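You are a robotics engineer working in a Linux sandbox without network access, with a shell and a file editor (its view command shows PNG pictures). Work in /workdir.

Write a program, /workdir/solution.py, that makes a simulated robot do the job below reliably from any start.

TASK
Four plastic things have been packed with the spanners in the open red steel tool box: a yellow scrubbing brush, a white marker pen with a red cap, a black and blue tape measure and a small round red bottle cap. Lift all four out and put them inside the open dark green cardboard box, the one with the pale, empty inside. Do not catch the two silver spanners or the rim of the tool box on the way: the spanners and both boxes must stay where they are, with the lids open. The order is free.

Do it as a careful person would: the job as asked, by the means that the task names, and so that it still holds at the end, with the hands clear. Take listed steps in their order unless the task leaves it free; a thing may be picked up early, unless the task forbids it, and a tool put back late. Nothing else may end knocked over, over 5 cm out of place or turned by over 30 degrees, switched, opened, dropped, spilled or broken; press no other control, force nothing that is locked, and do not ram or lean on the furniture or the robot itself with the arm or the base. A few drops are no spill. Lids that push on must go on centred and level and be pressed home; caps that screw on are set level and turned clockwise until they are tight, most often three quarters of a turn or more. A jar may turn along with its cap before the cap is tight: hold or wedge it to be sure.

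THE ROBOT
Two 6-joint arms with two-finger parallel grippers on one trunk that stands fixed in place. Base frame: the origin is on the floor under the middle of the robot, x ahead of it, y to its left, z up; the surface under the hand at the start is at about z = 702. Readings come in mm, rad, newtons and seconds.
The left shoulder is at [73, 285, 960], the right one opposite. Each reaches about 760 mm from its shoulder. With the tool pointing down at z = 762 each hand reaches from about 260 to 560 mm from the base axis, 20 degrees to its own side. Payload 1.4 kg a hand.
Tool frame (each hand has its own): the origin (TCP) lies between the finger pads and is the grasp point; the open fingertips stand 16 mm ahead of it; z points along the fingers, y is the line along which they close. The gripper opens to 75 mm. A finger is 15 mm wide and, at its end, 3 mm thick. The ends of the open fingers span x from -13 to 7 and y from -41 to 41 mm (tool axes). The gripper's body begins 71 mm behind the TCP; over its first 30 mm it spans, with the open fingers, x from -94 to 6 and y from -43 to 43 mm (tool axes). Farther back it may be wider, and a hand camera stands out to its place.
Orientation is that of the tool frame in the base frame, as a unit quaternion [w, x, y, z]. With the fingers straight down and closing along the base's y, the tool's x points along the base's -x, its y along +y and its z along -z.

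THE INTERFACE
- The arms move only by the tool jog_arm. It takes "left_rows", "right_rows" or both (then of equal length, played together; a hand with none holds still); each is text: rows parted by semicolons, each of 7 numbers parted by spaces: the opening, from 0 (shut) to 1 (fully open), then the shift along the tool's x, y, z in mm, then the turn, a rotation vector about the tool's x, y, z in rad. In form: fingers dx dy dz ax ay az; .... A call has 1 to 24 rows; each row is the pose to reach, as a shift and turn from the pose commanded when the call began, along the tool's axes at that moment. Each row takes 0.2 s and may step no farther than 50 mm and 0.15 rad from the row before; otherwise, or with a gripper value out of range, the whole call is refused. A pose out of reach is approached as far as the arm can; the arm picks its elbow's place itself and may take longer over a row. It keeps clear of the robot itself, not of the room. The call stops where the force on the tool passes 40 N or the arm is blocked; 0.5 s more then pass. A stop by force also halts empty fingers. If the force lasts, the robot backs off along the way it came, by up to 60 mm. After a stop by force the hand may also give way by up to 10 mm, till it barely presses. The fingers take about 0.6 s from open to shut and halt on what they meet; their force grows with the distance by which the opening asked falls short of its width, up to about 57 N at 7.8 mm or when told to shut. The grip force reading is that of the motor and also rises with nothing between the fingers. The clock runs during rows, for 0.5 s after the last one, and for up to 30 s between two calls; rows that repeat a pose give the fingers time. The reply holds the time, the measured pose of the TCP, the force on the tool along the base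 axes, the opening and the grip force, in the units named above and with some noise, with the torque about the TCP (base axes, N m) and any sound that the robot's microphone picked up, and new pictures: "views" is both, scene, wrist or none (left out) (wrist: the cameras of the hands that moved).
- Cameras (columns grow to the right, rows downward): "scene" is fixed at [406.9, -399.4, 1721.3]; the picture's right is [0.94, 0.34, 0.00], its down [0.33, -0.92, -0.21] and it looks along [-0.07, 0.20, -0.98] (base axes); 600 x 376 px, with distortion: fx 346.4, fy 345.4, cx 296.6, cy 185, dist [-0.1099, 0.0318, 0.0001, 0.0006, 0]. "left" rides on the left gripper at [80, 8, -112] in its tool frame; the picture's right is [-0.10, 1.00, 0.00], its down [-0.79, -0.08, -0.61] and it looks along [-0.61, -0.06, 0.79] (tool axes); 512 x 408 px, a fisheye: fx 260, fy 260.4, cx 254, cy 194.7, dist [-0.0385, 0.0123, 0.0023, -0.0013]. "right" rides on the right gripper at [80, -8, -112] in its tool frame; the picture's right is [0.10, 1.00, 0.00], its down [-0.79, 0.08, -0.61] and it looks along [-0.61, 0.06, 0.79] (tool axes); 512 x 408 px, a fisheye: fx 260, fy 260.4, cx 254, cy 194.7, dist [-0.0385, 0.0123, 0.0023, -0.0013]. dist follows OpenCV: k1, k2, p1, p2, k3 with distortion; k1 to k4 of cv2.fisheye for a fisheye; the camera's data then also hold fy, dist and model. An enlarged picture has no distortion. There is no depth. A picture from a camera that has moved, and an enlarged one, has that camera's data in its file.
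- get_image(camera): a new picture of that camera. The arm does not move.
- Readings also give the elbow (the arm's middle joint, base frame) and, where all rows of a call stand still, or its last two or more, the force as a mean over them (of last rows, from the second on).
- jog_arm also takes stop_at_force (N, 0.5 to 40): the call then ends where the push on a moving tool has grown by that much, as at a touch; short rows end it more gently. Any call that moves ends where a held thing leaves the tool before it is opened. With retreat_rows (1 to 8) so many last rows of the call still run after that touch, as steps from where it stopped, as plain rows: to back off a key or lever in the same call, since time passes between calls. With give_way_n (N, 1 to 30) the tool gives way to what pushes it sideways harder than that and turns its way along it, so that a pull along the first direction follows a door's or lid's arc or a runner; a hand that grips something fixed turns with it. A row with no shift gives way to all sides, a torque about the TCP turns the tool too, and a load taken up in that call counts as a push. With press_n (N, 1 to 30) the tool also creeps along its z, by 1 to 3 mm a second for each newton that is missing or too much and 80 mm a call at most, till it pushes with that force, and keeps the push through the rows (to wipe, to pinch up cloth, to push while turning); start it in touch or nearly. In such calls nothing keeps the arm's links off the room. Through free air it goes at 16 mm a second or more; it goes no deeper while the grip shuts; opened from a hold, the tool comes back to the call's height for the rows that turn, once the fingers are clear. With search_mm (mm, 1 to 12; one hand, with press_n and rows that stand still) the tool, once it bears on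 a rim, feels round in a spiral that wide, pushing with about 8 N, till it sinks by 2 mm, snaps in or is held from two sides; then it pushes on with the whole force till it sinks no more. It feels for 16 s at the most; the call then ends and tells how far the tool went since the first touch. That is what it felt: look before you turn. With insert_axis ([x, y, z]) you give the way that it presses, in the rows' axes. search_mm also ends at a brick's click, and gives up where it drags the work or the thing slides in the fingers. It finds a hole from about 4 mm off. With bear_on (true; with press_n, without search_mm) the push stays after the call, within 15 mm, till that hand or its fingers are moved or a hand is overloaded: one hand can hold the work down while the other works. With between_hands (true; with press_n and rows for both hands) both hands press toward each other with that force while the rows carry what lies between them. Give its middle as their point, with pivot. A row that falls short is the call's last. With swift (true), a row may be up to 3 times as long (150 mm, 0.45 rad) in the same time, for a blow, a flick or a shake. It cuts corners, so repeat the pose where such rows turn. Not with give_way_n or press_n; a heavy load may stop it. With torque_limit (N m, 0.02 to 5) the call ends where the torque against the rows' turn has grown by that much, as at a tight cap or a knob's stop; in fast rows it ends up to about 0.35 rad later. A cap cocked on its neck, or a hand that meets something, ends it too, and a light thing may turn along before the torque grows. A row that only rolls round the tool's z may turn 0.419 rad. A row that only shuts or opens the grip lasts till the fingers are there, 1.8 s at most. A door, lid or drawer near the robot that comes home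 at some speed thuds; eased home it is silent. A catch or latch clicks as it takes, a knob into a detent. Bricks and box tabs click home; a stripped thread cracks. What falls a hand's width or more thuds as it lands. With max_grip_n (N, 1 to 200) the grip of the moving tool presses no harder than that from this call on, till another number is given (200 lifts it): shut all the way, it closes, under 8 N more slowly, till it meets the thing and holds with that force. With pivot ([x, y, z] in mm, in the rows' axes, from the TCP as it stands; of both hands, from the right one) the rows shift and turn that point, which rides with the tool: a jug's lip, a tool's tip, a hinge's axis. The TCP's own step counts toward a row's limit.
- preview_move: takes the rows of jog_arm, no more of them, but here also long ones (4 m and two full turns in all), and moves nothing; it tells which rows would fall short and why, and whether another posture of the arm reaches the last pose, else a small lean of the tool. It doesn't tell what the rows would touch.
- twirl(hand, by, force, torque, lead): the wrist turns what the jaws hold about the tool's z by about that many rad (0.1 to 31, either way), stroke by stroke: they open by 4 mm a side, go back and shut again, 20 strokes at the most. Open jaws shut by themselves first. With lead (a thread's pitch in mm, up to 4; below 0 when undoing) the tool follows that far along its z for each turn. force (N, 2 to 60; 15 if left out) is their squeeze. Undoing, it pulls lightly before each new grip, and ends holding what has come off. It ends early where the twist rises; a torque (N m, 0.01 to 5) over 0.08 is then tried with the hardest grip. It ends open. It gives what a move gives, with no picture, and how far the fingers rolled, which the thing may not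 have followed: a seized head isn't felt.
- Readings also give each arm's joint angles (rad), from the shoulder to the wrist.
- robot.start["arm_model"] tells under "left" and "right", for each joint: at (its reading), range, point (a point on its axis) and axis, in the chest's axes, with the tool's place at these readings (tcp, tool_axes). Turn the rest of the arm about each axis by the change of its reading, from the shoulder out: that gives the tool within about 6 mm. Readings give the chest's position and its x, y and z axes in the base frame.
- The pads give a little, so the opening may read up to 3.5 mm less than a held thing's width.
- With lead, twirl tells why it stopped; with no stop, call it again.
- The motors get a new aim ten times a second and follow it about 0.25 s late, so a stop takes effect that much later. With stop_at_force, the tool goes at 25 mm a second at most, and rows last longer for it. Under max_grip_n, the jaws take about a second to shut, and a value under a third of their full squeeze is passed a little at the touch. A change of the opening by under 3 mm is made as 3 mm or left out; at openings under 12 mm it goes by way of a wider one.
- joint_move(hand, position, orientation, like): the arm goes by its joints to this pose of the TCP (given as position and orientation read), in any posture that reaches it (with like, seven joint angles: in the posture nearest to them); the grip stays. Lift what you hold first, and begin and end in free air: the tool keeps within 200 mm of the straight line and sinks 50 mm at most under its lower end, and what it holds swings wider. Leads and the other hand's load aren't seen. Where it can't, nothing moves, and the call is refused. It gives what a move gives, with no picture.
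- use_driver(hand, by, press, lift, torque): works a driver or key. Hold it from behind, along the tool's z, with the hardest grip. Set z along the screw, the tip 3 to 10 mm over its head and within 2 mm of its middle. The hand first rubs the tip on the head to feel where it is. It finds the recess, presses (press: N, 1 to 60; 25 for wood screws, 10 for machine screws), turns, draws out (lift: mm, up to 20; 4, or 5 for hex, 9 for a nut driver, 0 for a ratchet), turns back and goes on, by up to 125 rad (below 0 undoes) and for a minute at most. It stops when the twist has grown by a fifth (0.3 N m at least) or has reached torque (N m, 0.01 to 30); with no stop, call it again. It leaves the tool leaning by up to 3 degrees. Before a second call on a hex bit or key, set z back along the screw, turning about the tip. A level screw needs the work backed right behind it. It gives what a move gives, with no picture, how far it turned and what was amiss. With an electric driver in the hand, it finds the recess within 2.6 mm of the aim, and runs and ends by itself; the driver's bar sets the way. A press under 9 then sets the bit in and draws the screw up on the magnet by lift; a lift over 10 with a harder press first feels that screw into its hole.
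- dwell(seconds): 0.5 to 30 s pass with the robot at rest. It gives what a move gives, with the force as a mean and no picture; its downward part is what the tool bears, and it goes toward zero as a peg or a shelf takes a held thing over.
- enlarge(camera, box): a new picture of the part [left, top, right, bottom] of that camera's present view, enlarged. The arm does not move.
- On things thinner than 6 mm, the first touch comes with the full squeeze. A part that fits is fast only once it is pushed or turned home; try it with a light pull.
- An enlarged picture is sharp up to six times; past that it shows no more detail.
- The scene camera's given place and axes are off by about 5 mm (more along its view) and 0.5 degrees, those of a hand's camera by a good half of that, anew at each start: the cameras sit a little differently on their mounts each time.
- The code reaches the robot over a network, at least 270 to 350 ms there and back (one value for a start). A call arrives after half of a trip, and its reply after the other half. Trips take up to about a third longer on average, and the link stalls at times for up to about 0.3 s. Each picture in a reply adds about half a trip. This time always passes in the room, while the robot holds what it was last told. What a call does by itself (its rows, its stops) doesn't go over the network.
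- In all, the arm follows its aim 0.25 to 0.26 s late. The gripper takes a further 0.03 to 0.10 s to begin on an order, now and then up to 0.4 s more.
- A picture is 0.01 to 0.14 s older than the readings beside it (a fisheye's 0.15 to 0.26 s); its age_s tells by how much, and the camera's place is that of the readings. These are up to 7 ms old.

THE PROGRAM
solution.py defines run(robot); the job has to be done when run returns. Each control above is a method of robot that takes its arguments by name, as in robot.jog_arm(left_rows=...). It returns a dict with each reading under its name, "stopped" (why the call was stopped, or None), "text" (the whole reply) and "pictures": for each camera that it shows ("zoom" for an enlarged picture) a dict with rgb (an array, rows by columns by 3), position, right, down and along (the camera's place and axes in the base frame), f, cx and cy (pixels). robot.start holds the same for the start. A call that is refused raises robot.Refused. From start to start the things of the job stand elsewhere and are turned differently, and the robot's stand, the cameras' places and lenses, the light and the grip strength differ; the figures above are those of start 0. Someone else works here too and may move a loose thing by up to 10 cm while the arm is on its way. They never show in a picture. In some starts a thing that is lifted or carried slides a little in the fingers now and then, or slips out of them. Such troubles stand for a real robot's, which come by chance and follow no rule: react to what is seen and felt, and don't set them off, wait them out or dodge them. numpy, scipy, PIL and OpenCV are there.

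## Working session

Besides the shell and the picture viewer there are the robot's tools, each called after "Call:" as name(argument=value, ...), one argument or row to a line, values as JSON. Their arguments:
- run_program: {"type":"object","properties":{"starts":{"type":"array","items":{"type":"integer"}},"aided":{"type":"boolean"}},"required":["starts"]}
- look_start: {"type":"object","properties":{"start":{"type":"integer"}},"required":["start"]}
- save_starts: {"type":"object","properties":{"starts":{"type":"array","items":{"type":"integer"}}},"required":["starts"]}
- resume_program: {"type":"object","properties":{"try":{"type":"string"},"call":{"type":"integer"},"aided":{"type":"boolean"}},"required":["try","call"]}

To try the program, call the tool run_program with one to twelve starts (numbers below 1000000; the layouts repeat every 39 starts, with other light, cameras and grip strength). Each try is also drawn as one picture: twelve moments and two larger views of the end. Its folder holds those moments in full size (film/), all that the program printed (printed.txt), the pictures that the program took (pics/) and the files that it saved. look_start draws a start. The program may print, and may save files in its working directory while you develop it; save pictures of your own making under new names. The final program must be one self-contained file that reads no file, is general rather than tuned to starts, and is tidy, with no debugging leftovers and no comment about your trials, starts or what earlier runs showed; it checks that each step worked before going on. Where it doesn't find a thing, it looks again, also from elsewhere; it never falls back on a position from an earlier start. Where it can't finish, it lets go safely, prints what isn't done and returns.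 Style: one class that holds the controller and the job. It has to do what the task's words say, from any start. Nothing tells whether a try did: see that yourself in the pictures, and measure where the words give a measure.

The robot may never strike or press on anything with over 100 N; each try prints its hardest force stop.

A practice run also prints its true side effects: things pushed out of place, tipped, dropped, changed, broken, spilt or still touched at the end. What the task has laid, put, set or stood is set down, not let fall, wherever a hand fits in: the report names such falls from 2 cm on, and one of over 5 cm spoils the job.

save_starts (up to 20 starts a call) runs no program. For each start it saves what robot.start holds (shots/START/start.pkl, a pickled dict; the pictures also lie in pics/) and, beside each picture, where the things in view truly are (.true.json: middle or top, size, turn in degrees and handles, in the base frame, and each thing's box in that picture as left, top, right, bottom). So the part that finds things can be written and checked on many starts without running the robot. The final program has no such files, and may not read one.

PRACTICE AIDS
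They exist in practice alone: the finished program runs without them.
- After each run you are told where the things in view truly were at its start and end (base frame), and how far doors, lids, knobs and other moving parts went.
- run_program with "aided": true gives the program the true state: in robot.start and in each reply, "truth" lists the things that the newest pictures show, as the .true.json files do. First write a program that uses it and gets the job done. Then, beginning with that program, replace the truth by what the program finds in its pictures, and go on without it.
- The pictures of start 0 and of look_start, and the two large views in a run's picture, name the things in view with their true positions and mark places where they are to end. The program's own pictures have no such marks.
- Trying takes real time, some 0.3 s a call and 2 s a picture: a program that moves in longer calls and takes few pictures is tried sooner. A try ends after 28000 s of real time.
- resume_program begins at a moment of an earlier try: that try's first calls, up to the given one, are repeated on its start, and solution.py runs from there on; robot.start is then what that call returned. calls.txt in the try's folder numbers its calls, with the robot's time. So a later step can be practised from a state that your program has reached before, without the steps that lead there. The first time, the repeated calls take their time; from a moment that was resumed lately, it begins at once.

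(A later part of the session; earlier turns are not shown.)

```bash
cd /workdir; wc src/*.py dev/*.py; cat src/a_geom.py
```

```text
  360  2307 16273 src/a_geom.py
  297  2104 15465 src/b_see.py
  132   734  6797 src/c_ctrl.py
  228  1586 12993 src/d_plan.py
   81   872  5192 dev/base.py
   19    59  1159 dev/cam.py
   53   422  3515 dev/collect.py
   28   103  1647 dev/fake.py
   60   205  3756 dev/feas.py
   13    57   858 dev/feas2.py
    9    42   630 dev/hard.py
   25    86  1461 dev/lib.py
   10    44   600 dev/mont.py
   24   127  1343 dev/p1.py
   40   210  2041 dev/p2.py
   38   263  2146 dev/p3.py
   39    98  2237 dev/reg0.py
   18    60  1557 dev/t_box.py
   11    28   657 dev/t_box2.py
   34   155  1924 dev/t_grasp.py
   35   105  2318 dev/wire.py
 1554  9667 84569 total
"""Move the four plastic things from the red tool box into the green cardboard box.

The scene camera maps the bench. Each hand picture is matched against that map, which tells where the hand
truly is. Grasps, places and paths are chosen for the room they leave round the arm, and each step is checked.
Units are mm and rad; poses are 4 x 4 matrices in the base frame.
"""
from itertools import product
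from types import SimpleNamespace as Record

import cv2
import numpy as np
from scipy.optimize import least_squares
from scipy.spatial import ConvexHull
from scipy.spatial.transform import Rotation

cv2.ipp.setUseIPP(False)        # OpenCV's own template matching is far quicker on small pictures

DEG = np.pi / 180
BENCH, FLOOR = 702.0, 705.0     # heights of the bench and of the floor of either box
RANDOM = np.random.default_rng(0)


# ---------------------------------------------------------------------------------------------------- poses

def turn(axis, angle):
    angle = np.asarray(angle, float)
    i, j = (axis + 1) % 3, (axis + 2) % 3
    T = np.zeros(angle.shape + (4, 4))
    T[..., axis, axis] = T[..., 3, 3] = 1
    T[..., i, i] = T[..., j, j] = np.cos(angle)
    T[..., j, i] = np.sin(angle)
    T[..., i, j] = -T[..., j, i]
    return T


def shift(x=0.0, y=0.0, z=0.0):
    T = np.zeros(np.broadcast(x, y, z).shape + (4, 4)) + np.eye(4)
    T[..., 0, 3], T[..., 1, 3], T[..., 2, 3] = x, y, z
    return T


def planar(x, y, yaw, z=0.0):
    return shift(x, y, z) @ turn(2, yaw)


def inverse(T):
    return np.linalg.inv(T)


def apply(T, points):
    return np.asarray(points)[..., :3] @ T[..., :3, :3].swapaxes(-1, -2) + T[..., None, :3, 3]


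def twist_of(T):
    return np.r_[T[:3, 3], Rotation.from_matrix(T[:3, :3]).as_rotvec()]


def pose_of(twist):
    T = shift(*twist[:3])
    T[:3, :3] = cv2.Rodrigues(np.array(twist[3:], float))[0]
    return T


def yaw_of(T):
    return np.arctan2(T[..., 1, 0], T[..., 0, 0])


def grid(*axes):
    return np.array(list(product(*axes)), float).T


# ------------------------------------------------------------------------------------------------- the arms

HANDS = ('right', 'left')
SIDE = {'right': 1, 'left': -1}
LIMITS = np.array([[-2.4, 2.4], [-1.3, 2.0], [0.5, 3.0], [-1.53, 1.53], [0.4, 2.74], [-2.05, 2.05]])
LEVER = np.array([450.0, 450.0, 350.0, 250.0, 200.0, 130.0])    # how far the hand sweeps per rad of each joint
STIFFNESS = np.array([80.0, 80.0, 80.0, 10.0, 10.0, 10.0])      # N m per rad
PARKED = np.array([-1.2, -0.35, 1.75, 1.35, np.pi / 2, 0.0])
DOWN = turn(1, np.pi)
FLANGE = turn(1, np.pi / 2) @ shift(44, 0, 166.3)
FULL_OPENING = 75.0
TIP = 16.0


def other_than(hand):
    return HANDS[hand == 'right']


def link_poses(hand, q):
    """Poses of upper arm, forearm, the two wrist links and the tool."""
    s, q = SIDE[hand], np.moveaxis(np.asarray(q, float), -1, 0)
    upper = shift(60, -300 * s, 960) @ turn(2, s * q[0]) @ shift(20) @ turn(1, q[1])
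    fore = upper @ shift(z=264) @ turn(1, q[2] - np.pi / 2)
    wrist = fore @ shift(245, 0, 60) @ turn(1, q[3])
    knuckle = wrist @ shift(74) @ turn(2, s * (np.pi / 2 - q[4]))
    return upper, fore, wrist, knuckle, knuckle @ turn(0, s * q[5]) @ FLANGE


def tool_pose(hand, q):
    return link_poses(hand, q)[-1]


def joints_for(hand, T):
    """Elbow-up joint angles for tool poses; a pose beyond reach comes out with the elbow straight."""
    s = SIDE[hand]
    W = shift(-60, 300 * s, -960) @ T @ inverse(FLANGE)
    azimuth = np.arctan2(W[..., 1, 3], W[..., 0, 3])
    W = turn(2, -azimuth) @ W
    pitch = np.arctan2(-W[..., 2, 0], W[..., 0, 0])
    out, up = W[..., 0, 3] - 20 - 74 * np.cos(pitch), W[..., 2, 3] + 74 * np.sin(pitch)
    a, b = 264.0, np.hypot(245, 60)
    bend = np.arccos(np.clip((out ** 2 + up ** 2 - a * a - b * b) / (2 * a * b), -1, 1))
    shoulder = np.arctan2(out, up) - np.arctan2(b * np.sin(bend), a + b * np.cos(bend))
    elbow = bend + np.arctan2(60, 245)
    return np.stack([s * azimuth, shoulder, elbow, pitch - shoulder - elbow + np.pi / 2,
                     np.pi / 2 - s * np.arcsin(np.clip(W[..., 1, 0], -1, 1)),
                     s * np.arctan2(-W[..., 1, 2], W[..., 1, 1])], -1)


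def sag(hand, q):
    """How far one newton that hangs at the tool pulls each joint off its aim."""
    heights = tool_pose(hand, q + np.vstack([np.zeros(6), 1e-3 * np.eye(6)]))[:, 2, 3]
    return (heights[1:] - heights[0]) / STIFFNESS


def resample(path, step):
    """The same path through joint space, in even steps."""
    path = np.asarray(path, float)
    length = np.r_[0, np.cumsum(np.linalg.norm(np.diff(path, axis=0) * LEVER, axis=1))]
    at = np.linspace(0, length[-1], int(length[-1] / step) + 2)
    return np.stack([np.interp(at, length, column) for column in path.T], 1)


def beads(radius, *corners, gap=12.0):
    """Balls (x, y, z, radius) strung along a line through the corners."""
    corners = np.array(corners, float)
    points = [corners[:1]] + [np.linspace(a, b, int(np.linalg.norm(b - a) / gap + 1.9))[1:]
                              for a, b in zip(corners[:-1], corners[1:])]
    points = np.vstack(points)
    return np.c_[points, np.full(len(points), radius)]


def hand_balls(hand, opening):
    """Fingertips, rest of the fingers, gripper body and camera as balls in the tool frame."""
    def both(*strings):
        balls = np.vstack(strings) + [0, opening / 2, 0, 0]
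        return np.vstack([balls, balls * [1, -1, 1, 1]])
    tips = both(beads(1.5, (4.5, 8, -12), (4.5, 1.5, 14.5), (-4, 1.5, 14.5), (-26, 3, -12), gap=7),
                beads(1.5, (4.5, 1.5, 4), (4.5, 1.5, -8)))
    fingers = both(beads(3, (3, 9, -21), (3, 23, -52), (-91, 23, -53), (-62, 8, -41), (-35, 3, -21)),
                   beads(3, (3, 23, -63), (-91, 23, -63), gap=16), beads(3, (-20, 7, -20), (-22, 17, -42)),
                   beads(3, (3, 3, -22), (3, 3, -52)), beads(3, (-91, 3, -53), (-91, 12, -53)))
    rail = [(1, -38), (1, 38), (-89, 38), (-89, -38), (1, -38)]
    body = np.vstack([beads(5, *[(x, y, z) for x, y in rail], gap=16) for z in (-68, -81)]
                     + [beads(29, (-44, 0, -95), (-44, 0, -170), gap=15), beads(14, (-83, 0, -86), (-83, 0, -98))])
    y = -8 * SIDE[hand]
    return [tips, fingers, body, np.vstack([beads(7, (-12, 0, -122), (70, y, -122)), [[88, y, -122, 19]]])]


LINK_BALLS = [beads(44, (0, 0, 60), (0, 0, 264), gap=35),
              np.vstack([beads(37, (10, 0, 55), (215, 0, 60), gap=25), [[0, 0, 0, 52]]]),
              np.array([[0, 0, 0, 44], [22, 0, 18, 42], [42, 0, 42, 36]], float),
              np.array([[0, 0, 10, 33], [0, 0, 28, 35], [0, 0, 46, 37]], float)]


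# --------------------------------------------------------------------------------------- room between things

FAR = 60.0      # gaps wider than this are all alike


def solid(T, low, high, pad=0.0, tag='', round_=False):
    """A block (or upright cylinder) that spans low to high in the frame T, thickened by pad."""
    low, high = np.array(low, float), np.array(high, float)
    return Record(frame=inverse(T @ shift(*(low + high) / 2)), half=(high - low) / 2, pad=pad, tag=tag, round=round_)


def gaps(groups, solids):
    """Gap of each group of balls, given as (poses, balls), to each solid: an array of poses x groups x solids."""
    frames = np.array([s.frame for s in solids], np.float32)
    half = np.array([s.half for s in solids], np.float32)
    pad = np.array([s.pad for s in solids], np.float32)
    round_ = np.array([s.round for s in solids])
    result = np.full((len(groups[0][0]), len(groups), len(solids)), FAR, np.float32)
    for g, (poses, balls) in enumerate(groups):
        poses, balls = poses.astype(np.float32), balls.astype(np.float32)
        middle = np.append((balls[:, :3].min(0) + balls[:, :3].max(0)) / 2, np.float32(1))
        span = (np.linalg.norm(balls[:, :3] - middle[:3], axis=1) + balls[:, 3]).max()
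        rough = ((poses @ middle) @ frames[:, :3].reshape(-1, 4).T).reshape(len(poses), -1, 3)
        rough = np.maximum(np.abs(rough) - half, 0)
        near = np.argwhere(np.einsum('psi,psi->ps', rough, rough) < (span + pad + FAR) ** 2)
        columns = np.vstack([balls[:, :3].T, np.ones(len(balls), np.float32)])
        for p, s in (near[i:i + 1500].T for i in range(0, len(near), 1500)):
            d = np.abs((frames[s, :3] @ poses[p]).reshape(-1, 4) @ columns).reshape(len(p), 3, -1)
            discs = round_[s]
            if discs.any():
                d[discs, 0], d[discs, 1] = np.hypot(d[discs, 0], d[discs, 1]), 0
            d -= half[s][:, :, None]
            inside = np.minimum(d.max(1), 0)
            np.maximum(d, 0, out=d)
            distance = np.sqrt(np.einsum('pik,pik->pk', d, d)) + inside - balls[:, 3]
            result[p, g, s] = np.minimum(distance.min(1) - pad[s], FAR)
    return result


def risk(gap, scale=15.0):
    """Cost of a gap: about 1 at the given scale, rising fast below it."""
    floor = scale / 4
    return (scale / np.maximum(gap, floor)) ** 2 - (scale / FAR) ** 2 + 4 * np.maximum(floor - gap, 0)


# ---------------------------------------------------------------------------------- shapes of boxes and things

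STEEL_HALF, STEEL_RIM = (192.5, 121.5), 778.0
STEEL_LID = shift(0, 124, STEEL_RIM) @ turn(0, -100 * DEG)      # the lid lies along -y of this frame
CARD_HALF, CARD_RIM = (111.0, 76.0), 773.0
CARD_LID = shift(0, 76, 775) @ turn(0, -150 * DEG)


def walls(T, half, low, high, thick, tag, middle=0.0):
    x, y = half
    T = T @ shift(y=middle)
    return [solid(T, (*a, low), (*b, high), tag=tag) for a, b in (
        ((-x, -y), (thick[0] - x, y)), ((x - thick[0], -y), (x, y)),
        ((-x, -y), (x, thick[1] - y)), ((-x, y - thick[1]), (x, y)))]


def steel_solids(T):
    lid = T @ STEEL_LID
    return (walls(T, STEEL_HALF, BENCH, STEEL_RIM, (4, 4), 'steel')
            + walls(lid, (194, 124), 0, 26, (5, 5), 'steel', -123)
            + [solid(lid, (-194, -247, 22), (194, 1, 27), tag='steel'),
               solid(lid, (-75, -140, 27), (75, -105, 65), tag='steel')]
            + [solid(lid, (x - 22, -257, 0), (x + 22, -247, 24), tag='steel') for x in (-140, 140)]
            + [solid(T, (x - 16, -135, 740), (x + 16, -122, 795), tag='steel') for x in (-140, 140)])


def card_solids(T):
    lid = T @ CARD_LID
    ears = [lid @ shift(s * 111, -153) @ turn(2, s * 15 * DEG) @ shift(s * 23) for s in (-1, 1)]
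    return (walls(T, CARD_HALF, BENCH, CARD_RIM, (5, 2), 'card')
            + [solid(lid, (-112, -154, -1), (112, 0, 2), tag='card lid'),
               solid(lid, (-112, -155, -66), (112, -152, 0), tag='card lid')]
            + [solid(ear, (-23, -3, -62), (23, 3, -8), tag='card lid') for ear in ears])


TRUNK = [solid(shift(), (-60, -415, 825), (172, 415, 893), tag='trunk'),
         solid(shift(), (-35, -35, 893), (35, 35, 1700), tag='trunk', round_=True)]


def arm_solids(hand, q):
    upper, fore, _, _, tool = link_poses(hand, q)
    return [solid(upper, (0, 0, 0), (0, 0, 264), 50), solid(fore, (0, 0, 50), (265, 0, 50), 50),
            solid(tool, (-85, -50, -250), (0, 50, 0), 20), solid(tool, (0, 0, -122), (90, 0, -122), 25)]


def hand_solids(tool, opening):
    """What the hand hides from its own camera."""
    solids = [solid(tool, (-94, -66, -200), (7, 66, -58))]
    for side, (z0, z1, back, thick) in product((-1, 1), (
            (4, 16, -14, 5), (-8, 4, -23, 8), (-20, -8, -34, 12), (-32, -20, -50, 16), (-45, -32, -70, 21),
            (-60, -45, -94, 27))):
        y = sorted((side * (opening / 2 - 1), side * (opening / 2 + thick)))
        solids.append(solid(tool, (back, y[0], z0), (7, y[1], z1)))
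    return solids


def loop(a, b, count=16):
    angle = np.arange(count) * 2 * np.pi / count
    return np.c_[a * np.cos(angle), b * np.sin(angle)]


def prism(outline, axis, *levels):
    """The outline repeated at these levels along the axis."""
    return np.vstack([np.insert(np.asarray(outline, float), axis, level, 1) for level in levels])


def rim(*corners):
    return beads(0, *[(x, y, 0) for x, y in corners + corners[:1]], gap=15)[:-1, :2]


def hold(point, axis, width, rolls=(0,), cost=0.0, skews=(0,)):
    """Where the pads go, along which line they close, and by how much the tool may be rolled or skewed off it."""
    return Record(point=np.array([point], float), axis=np.array(axis, float), width=width, rolls=rolls, cost=cost,
                  skews=skews)


def spanner(length, head):
    x = length / 2 - head / 2
    return Record(parts=[(1, prism(rim((-x, -5), (x, -5), (x, 5), (-x, 5)), 2, 2, 5)),
                         (0.4, prism(loop(head * 0.35, head * 0.35, 8) - [x + head * 0.15, 0], 2, 0, 7)),
                         (0.6, prism(loop(head / 2, head / 2, 8) + [x, 0], 2, 0, 7))],
                  clues=('white',), rests=[shift()], blocks=[(0, 1), (2,)])


BRUSH_BLOCK = rim((-81, -17), (-75, -23), (45, -31.5), (58, -26), (78, -8), (81.5, 0), (78, 8), (58, 26), (45, 31.5),
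                  (-75, 23), (-81, 17))
TAPE_SIDE = rim((-35, 0), (35, 0), (36, 30), (31, 48), (24, 61), (13, 65), (0, 66), (-13, 64), (-24, 56), (-32, 44),
                (-36, 28))
LYING = [turn(0, 90 * DEG), turn(0, -90 * DEG)]

# parts: convex pieces, each with a tone for each clue; blocks: which parts share a collision block; rests: ways to lie still
SHAPES = {
    'tape measure': Record(
        clues=('dark',), parts=[(1, prism(TAPE_SIDE, 1, -15, 15))],
        blocks=[(0,)], rests=[shift()] + LYING, force=45, yaw_step=45,
        holds=[hold((x, 0, 45), (0, 1, 0), 32, (-8, 0, 8), abs(x) / 25, (-24, -12, 0, 12, 24)) for x in (-13, 0, 13)]
        + [hold((0, 0, 33), (0, 0, 1), 66, cost=1)]),
    'marker pen': Record(
        clues=('white', 'red'),
        parts=[((1, 0), prism(loop(8.4, 8.4, 8), 0, *np.linspace(-60, 18, 6))),
               ((0, 1), prism(loop(9.2, 9.2, 8), 0, *np.linspace(20, 67.5, 4))),
               ((0, 1), prism(loop(7.5, 7.5, 8), 0, -67.5, -61))],
        blocks=[(0, 1, 2)], rests=[shift()], force=30, yaw_step=180,
        holds=[hold((x, 0, 0), (0, 1, 0), 16.5, (-12, -6, 0, 6, 12), abs(x) / 30, (-12, 0, 12))
               for x in (-45, -25, -3, 35)]),
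    'bottle cap': Record(
        clues=('red',), parts=[(1, prism(loop(20, 20), 2, -11, 11))],
        blocks=[(0,)], rests=[shift(), LYING[0]], force=18, yaw_step=15,
        holds=[hold((0, 0, 0), (np.cos(a), np.sin(a), 0), 40, (-8, 0, 8)) for a in np.arange(12) * 15 * DEG]
        + [hold((0, 0, 0), (0, 0, 1), 22)]),
    'brush': Record(
        clues=('yellow',),
        parts=[(0, prism(BRUSH_BLOCK * 0.9, 2, 0, 12)), (1, prism(BRUSH_BLOCK, 2, 24, 37)),
               (1, np.vstack([prism(loop(13, 9.5, 8) + [0, 74], 0, *np.linspace(-52, 33, 5)),
                                     prism(loop(9, 12, 6) - [62, 0], 2, 66), prism(loop(9, 12, 6) + [46, 0], 2, 62)])),
               (1, prism(loop(9, 12, 6) - [63, 0], 2, 38, 66)),
               (1, prism(loop(9, 12, 6) + [50, 0], 2, 38, 62))],
        blocks=[(0, 1), (2, 3, 4)], rests=[shift(), turn(0, 112 * DEG), turn(0, -112 * DEG)], force=50, yaw_step=180,
        holds=[hold((3, 0, 73), (0, 1, 0), 26, (-45, -33, -22, -11, 0, 11, 22, 33, 45), 0, (-10, 0, 10)),
               hold((0, 0, 74), (0, 0, 1), 20, (-20, 0, 20), 1)]),
    'long spanner': spanner(174, 30),
    'short spanner': spanner(141, 23),
    'bottle': Record(
        clues=('ruddy', 'dark'),
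        parts=[((1, 0), np.vstack([prism(loop(36, 36), 2, 0, 135), prism(loop(18, 18), 2, 172)])),
               ((0, 3), prism(loop(19, 19), 2, 174, 194))], blocks=[(0, 1)], rests=[shift()]),
}
TO_MOVE = ('tape measure', 'marker pen', 'bottle cap', 'brush')
ROUND = ('bottle cap', 'bottle')


def corners_of(name):
    return np.vstack([points for _, points in SHAPES[name].parts])


def balls_of(name, T):
    points = apply(T, corners_of(name))
    return np.c_[points, np.ones(len(points))]


def thing_solids(name, T):
    shape = SHAPES[name]
    clouds = [np.vstack([shape.parts[i][1] for i in block]) for block in shape.blocks]
    return [solid(T, c.min(0), c.max(0), tag=name, round_=name in ROUND) for c in clouds]


def set_down(name, T, level):
    """The poses T, raised or lowered until the thing rests on that level."""
    return shift(z=level - apply(T, corners_of(name))[..., 2].min(-1)) @ T
```

```bash
cd /workdir; cat src/b_see.py
```

```text
# ------------------------------------------------------------------------------------------------- pictures

def view_of(picture):
    pose = shift(*picture['position'])
    pose[:3, :3] = Rotation.from_matrix(np.transpose([picture[k] for k in ('right', 'down', 'along')])).as_matrix()
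    return Record(rgb=np.asarray(picture['rgb'], np.float32), pose=pose, lens=picture)


def pixels(view, points):
    """Where the points show in the picture; those that the lens can't see come out far off it."""
    x, y, z = np.moveaxis((points - view.pose[:3, 3]) @ view.pose[:3, :3], -1, 0)
    lens, k = view.lens, view.lens.get('dist')
    radius = np.hypot(x, y) + 1e-9
    angle = np.arctan2(radius, z)
    if lens.get('model') == 'fisheye':
        scale = angle * np.polyval([*k[::-1], 1], angle ** 2) / radius
        u, v = x * scale, y * scale
    else:
        u, v = x / np.maximum(z, 1), y / np.maximum(z, 1)
        if k is not None:
            r2 = u * u + v * v
            scale = np.polyval([k[4], k[1], k[0], 1], r2) + 2 * k[2] * v + 2 * k[3] * u
            u, v = u * scale + k[3] * r2, v * scale + k[2] * r2
    uv = np.stack([lens['cx'] + lens['f'] * u, lens['cy'] + lens.get('fy', lens['f']) * v], -1)
    return np.where(angle[..., None] < 1.03, uv, -99).astype(np.float32)


def framed(view, uv, margin=2):
    return ((uv > margin) & (uv < np.array(view.lens['rgb'].shape[1::-1]) - 1 - margin)).all(-1)


def lookup(image, uv):
    return cv2.remap(image, np.asarray(uv, np.float32), None, cv2.INTER_LINEAR)


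def blur(image, sigma):
    return cv2.GaussianBlur(image, (0, 0), sigma)


def hidden(eye, points, solids, margin=0.0):
    """Which of the points lie behind or in a solid, seen from the eye."""
    rays = (points - eye).reshape(-1, 3).T.astype(np.float32)
    result = np.zeros(rays.shape[1], bool)
    for s in solids:
        start, half = apply(s.frame, [eye]).T.astype(np.float32), np.float32(s.half + s.pad + margin)[:, None]
        if (np.abs(start) < half).all():
            continue
        rate = 1 / (s.frame[:3, :3].astype(np.float32) @ rays + 1e-6)
        a, b = (-half - start) * rate, (half - start) * rate
        result |= np.maximum(np.minimum(a, b).max(0), 0) < np.minimum(np.maximum(a, b).min(0), 1)
    return result.reshape(points.shape[:-1])


def in_sight(view, points, solids):
    return framed(view, pixels(view, points)) & ~hidden(view.pose[:3, 3], points, solids)


def climb(score, guesses, spread, rounds=12, count=96):
    """Random search from the guesses with shrinking steps: the best parameters and their score."""
    guesses = np.atleast_2d(np.array(guesses, float))
    values = score(guesses)
    for i in range(rounds):
        best = np.argsort(-values)[:max(12 - i, 3)]
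        trials = guesses[np.resize(best, count)] + RANDOM.normal(size=(count, len(spread))) * spread * 0.75 ** i
        guesses, values = np.vstack([guesses[best], trials]), np.r_[values[best], score(trials)]
    return guesses[values.argmax()], values.max()


def sheet_of(view, frame, half, step, blockers=()):
    """The picture as it falls on the plane z = 0 of the frame, and which of it is in plain sight."""
    x, y = np.meshgrid(np.arange(-half[0], half[0], step), np.arange(-half[1], half[1], step))
    points = apply(frame, np.stack([x, y, 0 * x], -1))
    eye, uv = view.pose[:3, 3], pixels(view, points)
    shrink = step * view.lens['f'] / np.linalg.norm(eye - frame[:3, 3])
    seen = framed(view, uv) & (lookup(view.rgb, uv).max(-1) > 3)
    covered = np.float32(hidden(eye, points[::2, ::2], blockers, 1.5))
    seen &= cv2.resize(covered, x.shape[::-1]) < 0.3
    return Record(rgb=lookup(blur(view.rgb, max(0.4 * shrink, 0.5)), uv), seen=np.float32(seen), points=points,
                  frame=frame, half=np.array(half), step=step, eye=apply(inverse(frame), [eye])[0], clues={})


def onto(sheet, poses, points):
    """Where the points of a model fall on the sheet, as columns and rows."""
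    p = apply(inverse(sheet.frame) @ poses, points) - sheet.eye
    return (sheet.eye[:2] + p[..., :2] * sheet.eye[2] / np.maximum(-p[..., 2:], 12) + sheet.half) / sheet.step


# ----------------------------------------------------------------------- clues: what each pixel looks like

def local_mean(sheet, image, reach):
    return blur(image * sheet.seen, reach / sheet.step) / (blur(sheet.seen, reach / sheet.step) + 1e-4)


def background(sheet):
    """Log colours of the ground round each pixel: a median over a window wider than the small things."""
    size = np.maximum(np.array(sheet.seen.shape[::-1]) * sheet.step / 4, 1).astype(int)
    small, seen = (cv2.resize(a, size, interpolation=cv2.INTER_AREA) for a in (sheet.rgb, sheet.seen))
    seen = np.float32(seen > 0.9)[..., None]
    weight = blur(seen, 8)[..., None] + 1e-6
    filled = np.where(seen, small, blur(small * seen, 8) / weight)
    median = np.float32(cv2.medianBlur(np.uint8(np.clip(filled, 0, 255)), 21))
    return np.log(cv2.resize(blur(median, 2), sheet.seen.shape[::-1]) + 4)


def clue(sheet, kind):
    """From -1 to 1 for each pixel of the sheet: does it look like this kind of surface? 0 where it is hidden."""
    if kind not in sheet.clues:
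        if not sheet.clues:
            sheet.ground = background(sheet)
        r, g, b = np.moveaxis(np.log(sheet.rgb + 4), -1, 0)
        r0, g0, b0 = np.moveaxis(sheet.ground, -1, 0)
        if kind == 'ruddy':
            value = (r - g - 0.27) * 6
        elif kind == 'relief':
            value = (g - local_mean(sheet, g, 2.5 * sheet.step + 2)) * 8
        elif kind == 'crease':
            value = (blur(g, 0.6) - blur(g, 1.6)) * 25
        elif kind == 'plain':
            grain = np.abs(g - local_mean(sheet, g, 1.2 * sheet.step))
            value = np.minimum(1 - local_mean(sheet, np.minimum(grain / np.median(grain[sheet.seen > 0]), 3), 4),
                               np.minimum((0.3 - np.abs(r - b)) * 8, (g - np.median(g[sheet.seen > 0]) + 0.8) * 3))
        elif kind == 'yellow':
            value = (g - b - 0.6 * (r - g) - 0.3) * 6
        elif kind == 'white':
            value = np.minimum(np.minimum(0.36 - r + g, 0.4 - g + b) * 6, (g - r0 + 0.45) * 5)
        elif kind == 'dark':
            value = np.maximum(np.minimum((0.42 - r + b - 0.3 * (r - r0 + 0.7)) * 5, (r0 - r - 0.55) * 5),
                               (b - r - 0.15) * 5)
        else:
            value = np.minimum((r - g - 0.55) * 6, CAPW[0] * (r - g - r0 + g0) + CAPW[1] * (b - g - b0 + g0) + CAPW[2] * (r - r0) + CAPW[3])
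        sheet.clues[kind] = np.float32(np.clip(value, -1, 1)) * sheet.seen
    return sheet.clues[kind]

CAPW = [3, 8, 2, -1.3]

# -------------------------------------------------------------------------------- fitting models to a sheet

def paint(shape, spots, corner, size):
    """The model's tones on a canvas. A part with four corners is a face that shows from one side only."""
    canvas = np.zeros((size[1], size[0], len(shape.clues)), np.float32)
    spots, first = np.int32((spots - corner) * 16), 0
    for tone, points in shape.parts:
        spot, first = spots[first:first + len(points)], first + len(points)
        if len(spot) > 4 or cv2.contourArea(spot, True) > 0:
            cv2.fillConvexPoly(canvas, cv2.convexHull(spot), tone, shift=4)
    return canvas


def scorer(sheet, shape):
    """A function that tells for each pose how well the model's tones agree with the clues (in square mm)."""
    clues = np.dstack([clue(sheet, kind) for kind in shape.clues])
    corners, size = np.vstack([points for _, points in shape.parts]), np.array(sheet.seen.shape[::-1])

    def score(poses):
        spots = onto(sheet, poses, corners)
        low, high = np.clip(spots.min(1), 0, size - 1).astype(int), np.clip(spots.max(1) + 2, 1, size).astype(int)
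        return sheet.step ** 2 * np.array([np.vdot(paint(shape, s, a, b - a), clues[a[1]:b[1], a[0]:b[0]])
                                           for s, a, b in zip(spots, low, high)])
    return score


def search(sheet, shape, rest, yaw_step, cell, reach):
    """Poses (x, y, yaw in the sheet's frame) worth trying for the model, which stands at rest in that frame."""
    clues = np.dstack([clue(sheet, kind) for kind in shape.clues])
    corners = np.vstack([points for _, points in shape.parts])
    n, pad = int(cell / sheet.step / 2), int(reach / sheet.step)
    padded = np.pad(clues, ((pad, pad + 2 * n), (pad, pad + 2 * n), (0, 0)))
    found = []
    for row, column in product(*[range(n, size + n - 1, 2 * n) for size in sheet.seen.shape]):
        window = padded[row - n:row + n + 2 * pad, column - n:column + n + 2 * pad]
        if (window > 0).sum() < 10:
            continue
        middle = np.array([column, row])
        for yaw in np.arange(0, 360, yaw_step) * DEG:
            T = sheet.frame @ planar(*(middle * sheet.step - sheet.half), yaw) @ rest
            spots = onto(sheet, T, corners)
            low = np.clip(spots.min(0) - middle, -pad, pad - 2).astype(int) + pad
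            high = np.clip(spots.max(0) - middle + 2, 1 - pad, pad).astype(int) + pad
            canvas = paint(shape, spots, middle - pad + low, high - low)
            part = window[low[1]:high[1] + 2 * n, low[0]:high[0] + 2 * n]
            _, value, _, at = cv2.minMaxLoc(cv2.matchTemplate(part, canvas, cv2.TM_CCORR))
            found.append((value, *((middle - n + at) * sheet.step - sheet.half), yaw))
    return np.array(sorted(found, reverse=True)[:40]).reshape(-1, 4)[:, 1:]


def slide(sheet, shape, T, spread, guesses=((0, 0, 0),), rest=np.eye(4), rounds=10):
    """The best fitting pose that a level shift and turn of T gives, and its score."""
    score = scorer(sheet, shape)
    size = np.abs(np.vstack([points for _, points in shape.parts])[:, :2]).max()

    def poses(p):
        return shift(*T[:3, 3]) @ planar(*p.T) @ shift(*-T[:3, 3]) @ T @ rest

    best, value = climb(lambda p: score(poses(p)), guesses, spread * np.array([1, 1, 1.3 / size]), rounds, 48)
    return poses(best), value


def face(T, tone, back, x, y):
    """A flat face that looks along the z of T, and its other side."""
    corners = apply(T, [(x[0], y[0], 0), (x[1], y[0], 0), (x[1], y[1], 0), (x[0], y[1], 0)])
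    return [(tone, corners)] + ([(back, corners[::-1])] if back else [])


def block(T, low, high):
    return apply(T, grid(*zip(low, high)).T)


def judge(sheet, shape, T):
    """Which share of the model is in sight, and how well its worst clue agrees there (-1 to 1)."""
    spots = onto(sheet, T, np.vstack([points for _, points in shape.parts]))
    low = np.clip(spots.min(0), -1000, 1000)
    whole = np.abs(paint(shape, spots, low, np.clip(spots.max(0) - low + 2, 1, 1000).astype(int))).sum((0, 1))
    canvas = paint(shape, spots, 0, sheet.seen.shape[::-1])
    shown = (np.abs(canvas) * sheet.seen[..., None]).sum((0, 1))
    agreed = np.array([np.vdot(canvas[..., i], clue(sheet, kind)) for i, kind in enumerate(shape.clues)])
    return (shown / (whole + 1)).min(), (agreed / (shown + 1)).min()


def claim(sheet, shape, T):
    """Take the pixels that a found thing covers out of the search for the others."""
    spots = onto(sheet, T, np.vstack([points for _, points in shape.parts]))
    covered = np.uint8(paint(shape, spots, 0, sheet.seen.shape[::-1]).any(-1))
    sheet.seen = sheet.seen * (1 - cv2.dilate(covered, np.ones((3, 3))))
    sheet.clues = {kind: values * sheet.seen for kind, values in sheet.clues.items()}


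def coarser(sheet, factor, kinds):
    def shrink(a):
        return cv2.resize(a, None, fx=1 / factor, fy=1 / factor, interpolation=cv2.INTER_AREA)
    return Record(**{**vars(sheet), 'step': sheet.step * factor, 'seen': shrink(sheet.seen),
                     'half': sheet.half - sheet.step * (factor - 1) / 2,
                     'clues': {kind: shrink(clue(sheet, kind)) for kind in kinds}})


def hunt(sheet, name):
    """The best pose for the thing anywhere on the sheet, in any of the ways in which it can lie."""
    shape, found = SHAPES[name], []
    rough = coarser(sheet, max(int(3.5 / sheet.step), 1), shape.clues)
    for i, rest in enumerate(shape.rests):
        rest = set_down(name, rest, 0)
        guesses = search(rough, shape, rest, 360 if name in ROUND and not i else 15, max(sheet.eye[2] / 4, 70), 150)
        if len(guesses):
            T, value = slide(sheet, shape, sheet.frame, 3, guesses, rest)
            found.append((value * (0.85 if i else 1), i, T))
    return max(found)[2] if found else None


def shell(half, rim, thick, inner, floor, outer):
    """An open box as seen from above: its inner walls, its floor and those outer walls that face the eye."""
    (x, y), (dx, dy) = half, thick
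    return (face(shift(z=rim), inner, None, (-x, x), (-y, y))
            + face(shift(z=FLOOR), floor, None, (dx - x, x - dx), (dy - y, y - dy))
            + [part for i, (a, b) in enumerate(((x, y), (y, x)) * 2) for part in
               face(turn(2, i * np.pi / 2) @ shift(y=-b) @ turn(0, np.pi / 2), outer, None, (-a, a), (BENCH, rim))])


def strip(tone, T, low, high):
    return [(tone, block(T, low, high))]


GREEN = (-1.5, 0, 0)
STEEL = Record(clues=('ruddy', 'relief'), parts=(
    shell(STEEL_HALF, STEEL_RIM, (2, 2), (1, -1), (1, 0), (1, -1))
    + strip((1, -1), STEEL_LID, (-194, -247, 0), (194, -2, 26))
    + strip((-1, 3), shift(), (-185, 122.5, 777), (185, 125.5, 779))))
CARD = Record(clues=('relief', 'plain', 'crease'), parts=(
    shell(CARD_HALF, CARD_RIM, (4, 1.5), (-0.7, 0.1, 0), (0, 0.2, 0), GREEN)
    + [part for low, high in (((-111, -76), (111, -75)), ((-111, 75), (111, 76)), ((-111, -76), (-109, 76)),
                              ((109, -76), (111, 76)))
       for part in strip((-0.7, 0, -2), shift(), (*low, CARD_RIM - 1), (*high, CARD_RIM))]
    + face(CARD_LID @ turn(1, np.pi), (0.7, 0.2, 0), GREEN, (-111, 111), (-153, -1))
    + face(CARD_LID @ shift(y=-153) @ turn(0, np.pi / 2), GREEN, (0, 0, 0), (-145, 145), (-64, 0))))


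# ------------------------------------------------------------------------------- matching a view to the map

def matches(old, new, size, reach):
    """Points of the ground on the old sheet, and where the same pattern lies on the new one."""
    def pattern(sheet):
        red = np.log(sheet.rgb[..., 0] + 10)
        return np.clip(local_mean(sheet, red, 0.7 * sheet.step) - local_mean(sheet, red, 4 * sheet.step),
                       -0.15, 0.15) * sheet.seen
    a, b = pattern(old), np.pad(pattern(new), reach)
    usable = cv2.blur(old.seen * new.seen, (2 * size + 1,) * 2, borderType=cv2.BORDER_CONSTANT) > 0.7
    usable[:size] = usable[-size:] = usable[:, :size] = usable[:, -size:] = False
    places, pairs = np.argwhere(usable[::size, ::size]) * size, []
    for y, x in places[RANDOM.permutation(len(places))[:500]]:
        fit = cv2.matchTemplate(b[y - size:y + size + 2 * reach + 1, x - size:x + size + 2 * reach + 1],
                                a[y - size:y + size + 1, x - size:x + size + 1], cv2.TM_CCOEFF_NORMED)
        _, top, _, (i, j) = cv2.minMaxLoc(fit)
        if top > 0.5 and 0 < i < 2 * reach and 0 < j < 2 * reach:
            before, after = fit[[j, j - 1], [i - 1, i]], fit[[j, j + 1], [i + 1, i]]
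            offset = np.array([i, j]) - reach + 0.5 * (after - before) / (2 * top - after - before + 1e-6)
            pairs.append((old.points[y, x], old.points[y, x] + old.frame[:3, :2] @ offset * old.step))
    return np.array(pairs).reshape(-1, 2, 3).transpose(1, 0, 2)
```

```bash
cd /workdir; cat src/c_ctrl.py
```

```text
# -------------------------------------------------------------------------------------------------- the job

FRICTION = np.array([3, 10, 4, 4, 5, 6]) / 1000     # how far each joint trails its aim, in rad
ARM_DOUBT = np.r_[np.array([1.5, 1.2, 1.2, 2.5, 2.5, 3]) * DEG, 10, 10, 4]


class Job:
    """The controller and the job. A step that goes wrong raises RuntimeError, and the job takes stock anew."""

    def __init__(self, robot):
        self.robot, self.reading = robot, robot.start
        self.steel = self.card = None
        self.things, self.bottles, self.maps = {}, [], {}
        self.arms = {}
        for hand in HANDS:
            mount = inverse(self.read_pose(hand)) @ view_of(robot.start['pictures'][hand]).pose
            self.arms[hand] = Record(
                aim=self.read_joints(hand), sense=np.zeros(6), grip=1.0, mount=mount,
                weight=0.0, drift=0.2,
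                error=np.zeros(9), doubt=np.diag(ARM_DOUBT ** 2), seen_at=None, held=None)

    # ------------------------------------------------------------------------------------- where the arms are

    def read_pose(self, hand):
        T = shift(*self.reading[hand + '_position'])
        T[:3, :3] = Rotation.from_quat(np.roll(self.reading[hand + '_orientation'], -1)).as_matrix()
        return T

    def read_joints(self, hand):
        return joints_for(hand, self.read_pose(hand))

    def tool(self, hand, error=None):
        """The tool's true pose: the readings, put right by six joint offsets and a shift."""
        error = self.arms[hand].error if error is None else error
        return shift(*error[6:]) @ tool_pose(hand, self.read_joints(hand) + error[:6])

    def joints(self, hand):
        return joints_for(hand, self.tool(hand))

    def opening(self, hand):
        return self.reading[hand + '_opening']

    # ------------------------------------------------------------------------------------------------ moving

    def jog(self, hand, aims, **options):
        """One call that takes the commanded pose through these joint angles."""
        arm = self.arms[hand]
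        steps = inverse(tool_pose(hand, arm.aim)) @ tool_pose(hand, aims)
        rows = '; '.join(' '.join(f'{value:.5f}' for value in (arm.grip, *twist_of(T))) for T in steps)
        self.reading = self.robot.jog_arm(**{hand + '_rows': rows}, **options)
        arm.aim = aims[-1]
        if self.reading['stopped']:
            arm.aim, arm.drift = self.read_joints(hand), 1.0
            raise RuntimeError(f'the {hand} arm was stopped: {self.reading["stopped"]}')

    def lead(self, hand, q):
        """How far the aim has to lead these joint angles, against friction and the load's weight."""
        arm = self.arms[hand]
        return FRICTION * arm.sense + arm.weight * sag(hand, q)

    def rows_along(self, hand, path, room, speed):
        """Readings to pass through, one for each row: short steps where it is tight, and a rest at the end."""
        error, path = self.arms[hand].error, resample(path, 3)
        stride = speed if room is None else np.clip(0.8 * room(path).min(1), 7, speed)[1:]
        path = joints_for(hand, shift(*-error[6:]) @ tool_pose(hand, path)) - error[:6]
        tools = tool_pose(hand, path)
        moves = np.array([twist_of(T) for T in inverse(tools[:-1]) @ tools[1:]])
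        sweep = np.max([np.linalg.norm(moves[:, :3], axis=1), np.linalg.norm(moves[:, 3:], axis=1) * 300,
                        np.abs(np.diff(path, axis=0) * LEVER).max(1) / 2], axis=0)
        clock = np.r_[0, np.cumsum(sweep / stride)]
        ticks = np.linspace(0, clock[-1], int(clock[-1]) + 2)
        ticks = np.r_[ticks[1:-1], ticks[-1] - 0.3 * ticks[1], ticks[-1], ticks[-1]]
        return np.stack([np.interp(ticks, clock, column) for column in path.T], 1)

    def follow(self, hand, path, room=None, speed=40.0, look=False):
        """Move along a path of true joint angles. With look, the last reply holds the hand's picture."""
        arm, before = self.arms[hand], self.read_joints(hand)
        rows = self.rows_along(hand, path, room, speed)
        trim = arm.aim - before - self.lead(hand, before)
        parts = np.array_split(rows, (len(rows) + 23) // 24)
        for part in parts:
            aims, travel = [], 0.0
            for q in part:
                step, before = q - before, q
                travel += np.linalg.norm(step * LEVER)
                arm.sense = np.clip(arm.sense + np.where(np.abs(step) * LEVER > 0.25, step / 0.0015, 0), -1, 1)
                trim = trim * np.exp(-np.linalg.norm(step * LEVER) / 40)
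                aims.append(q + self.lead(hand, q) + trim)
            views = {'views': 'wrist'} if look and part is parts[-1] else {}
            self.jog(hand, self.ease_in(hand, np.array(aims)), **views)
            off = (tool_pose(hand, before) - self.read_pose(hand))[:3, 3]
            if np.linalg.norm(off) > 30:
                raise RuntimeError(f'the {hand} arm is {np.linalg.norm(off):.0f} mm off its path')
            if travel > 80:     # after a stop the commanded pose is known only roughly, and is learnt anew
                arm.aim = arm.aim - arm.drift * (before - self.read_joints(hand))
                arm.drift = max(arm.drift / (1 + arm.drift), 0.05)

    def ease_in(self, hand, aims):
        """Shorten any row that would be too long a step from the one before."""
        before = self.arms[hand].aim
        for aim in aims:
            step = twist_of(inverse(tool_pose(hand, before)) @ tool_pose(hand, aim))
            excess = max(np.linalg.norm(step[:3]) / 47, np.linalg.norm(step[3:]) / 0.14, 1)
            aim[:] = before = before + (aim - before) / excess
        return aims

    def settle(self, hand, q, tolerance=1.5):
        """Correct what friction and sag have left, until the fingertips stand at their goal."""
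        for _ in range(3):
            if np.linalg.norm((self.tool(hand) - tool_pose(hand, q))[:3, 3]) < tolerance:
                break
            self.follow(hand, [self.joints(hand), q], speed=8)

    def set_grip(self, hand, opening, **options):
        self.arms[hand].grip = float(np.clip(opening / FULL_OPENING, 0, 1))
        self.jog(hand, self.arms[hand].aim[None], **options)

    def free_room(self, hand):
        return self.room(hand, max(self.opening(hand), self.arms[hand].grip * FULL_OPENING), self.surroundings(hand))

    def go(self, hand, q, room=None, look=False):
        room = room or self.free_room(hand)
        path = self.route(hand, self.joints(hand), q, room)
        if path is None:
            raise RuntimeError(f'no clear path for the {hand} arm')
        self.follow(hand, path, room, look=look)

    def park(self, hand):
        if np.abs(self.joints(hand) - PARKED).max() > 0.2:
            self.go(hand, PARKED)
```

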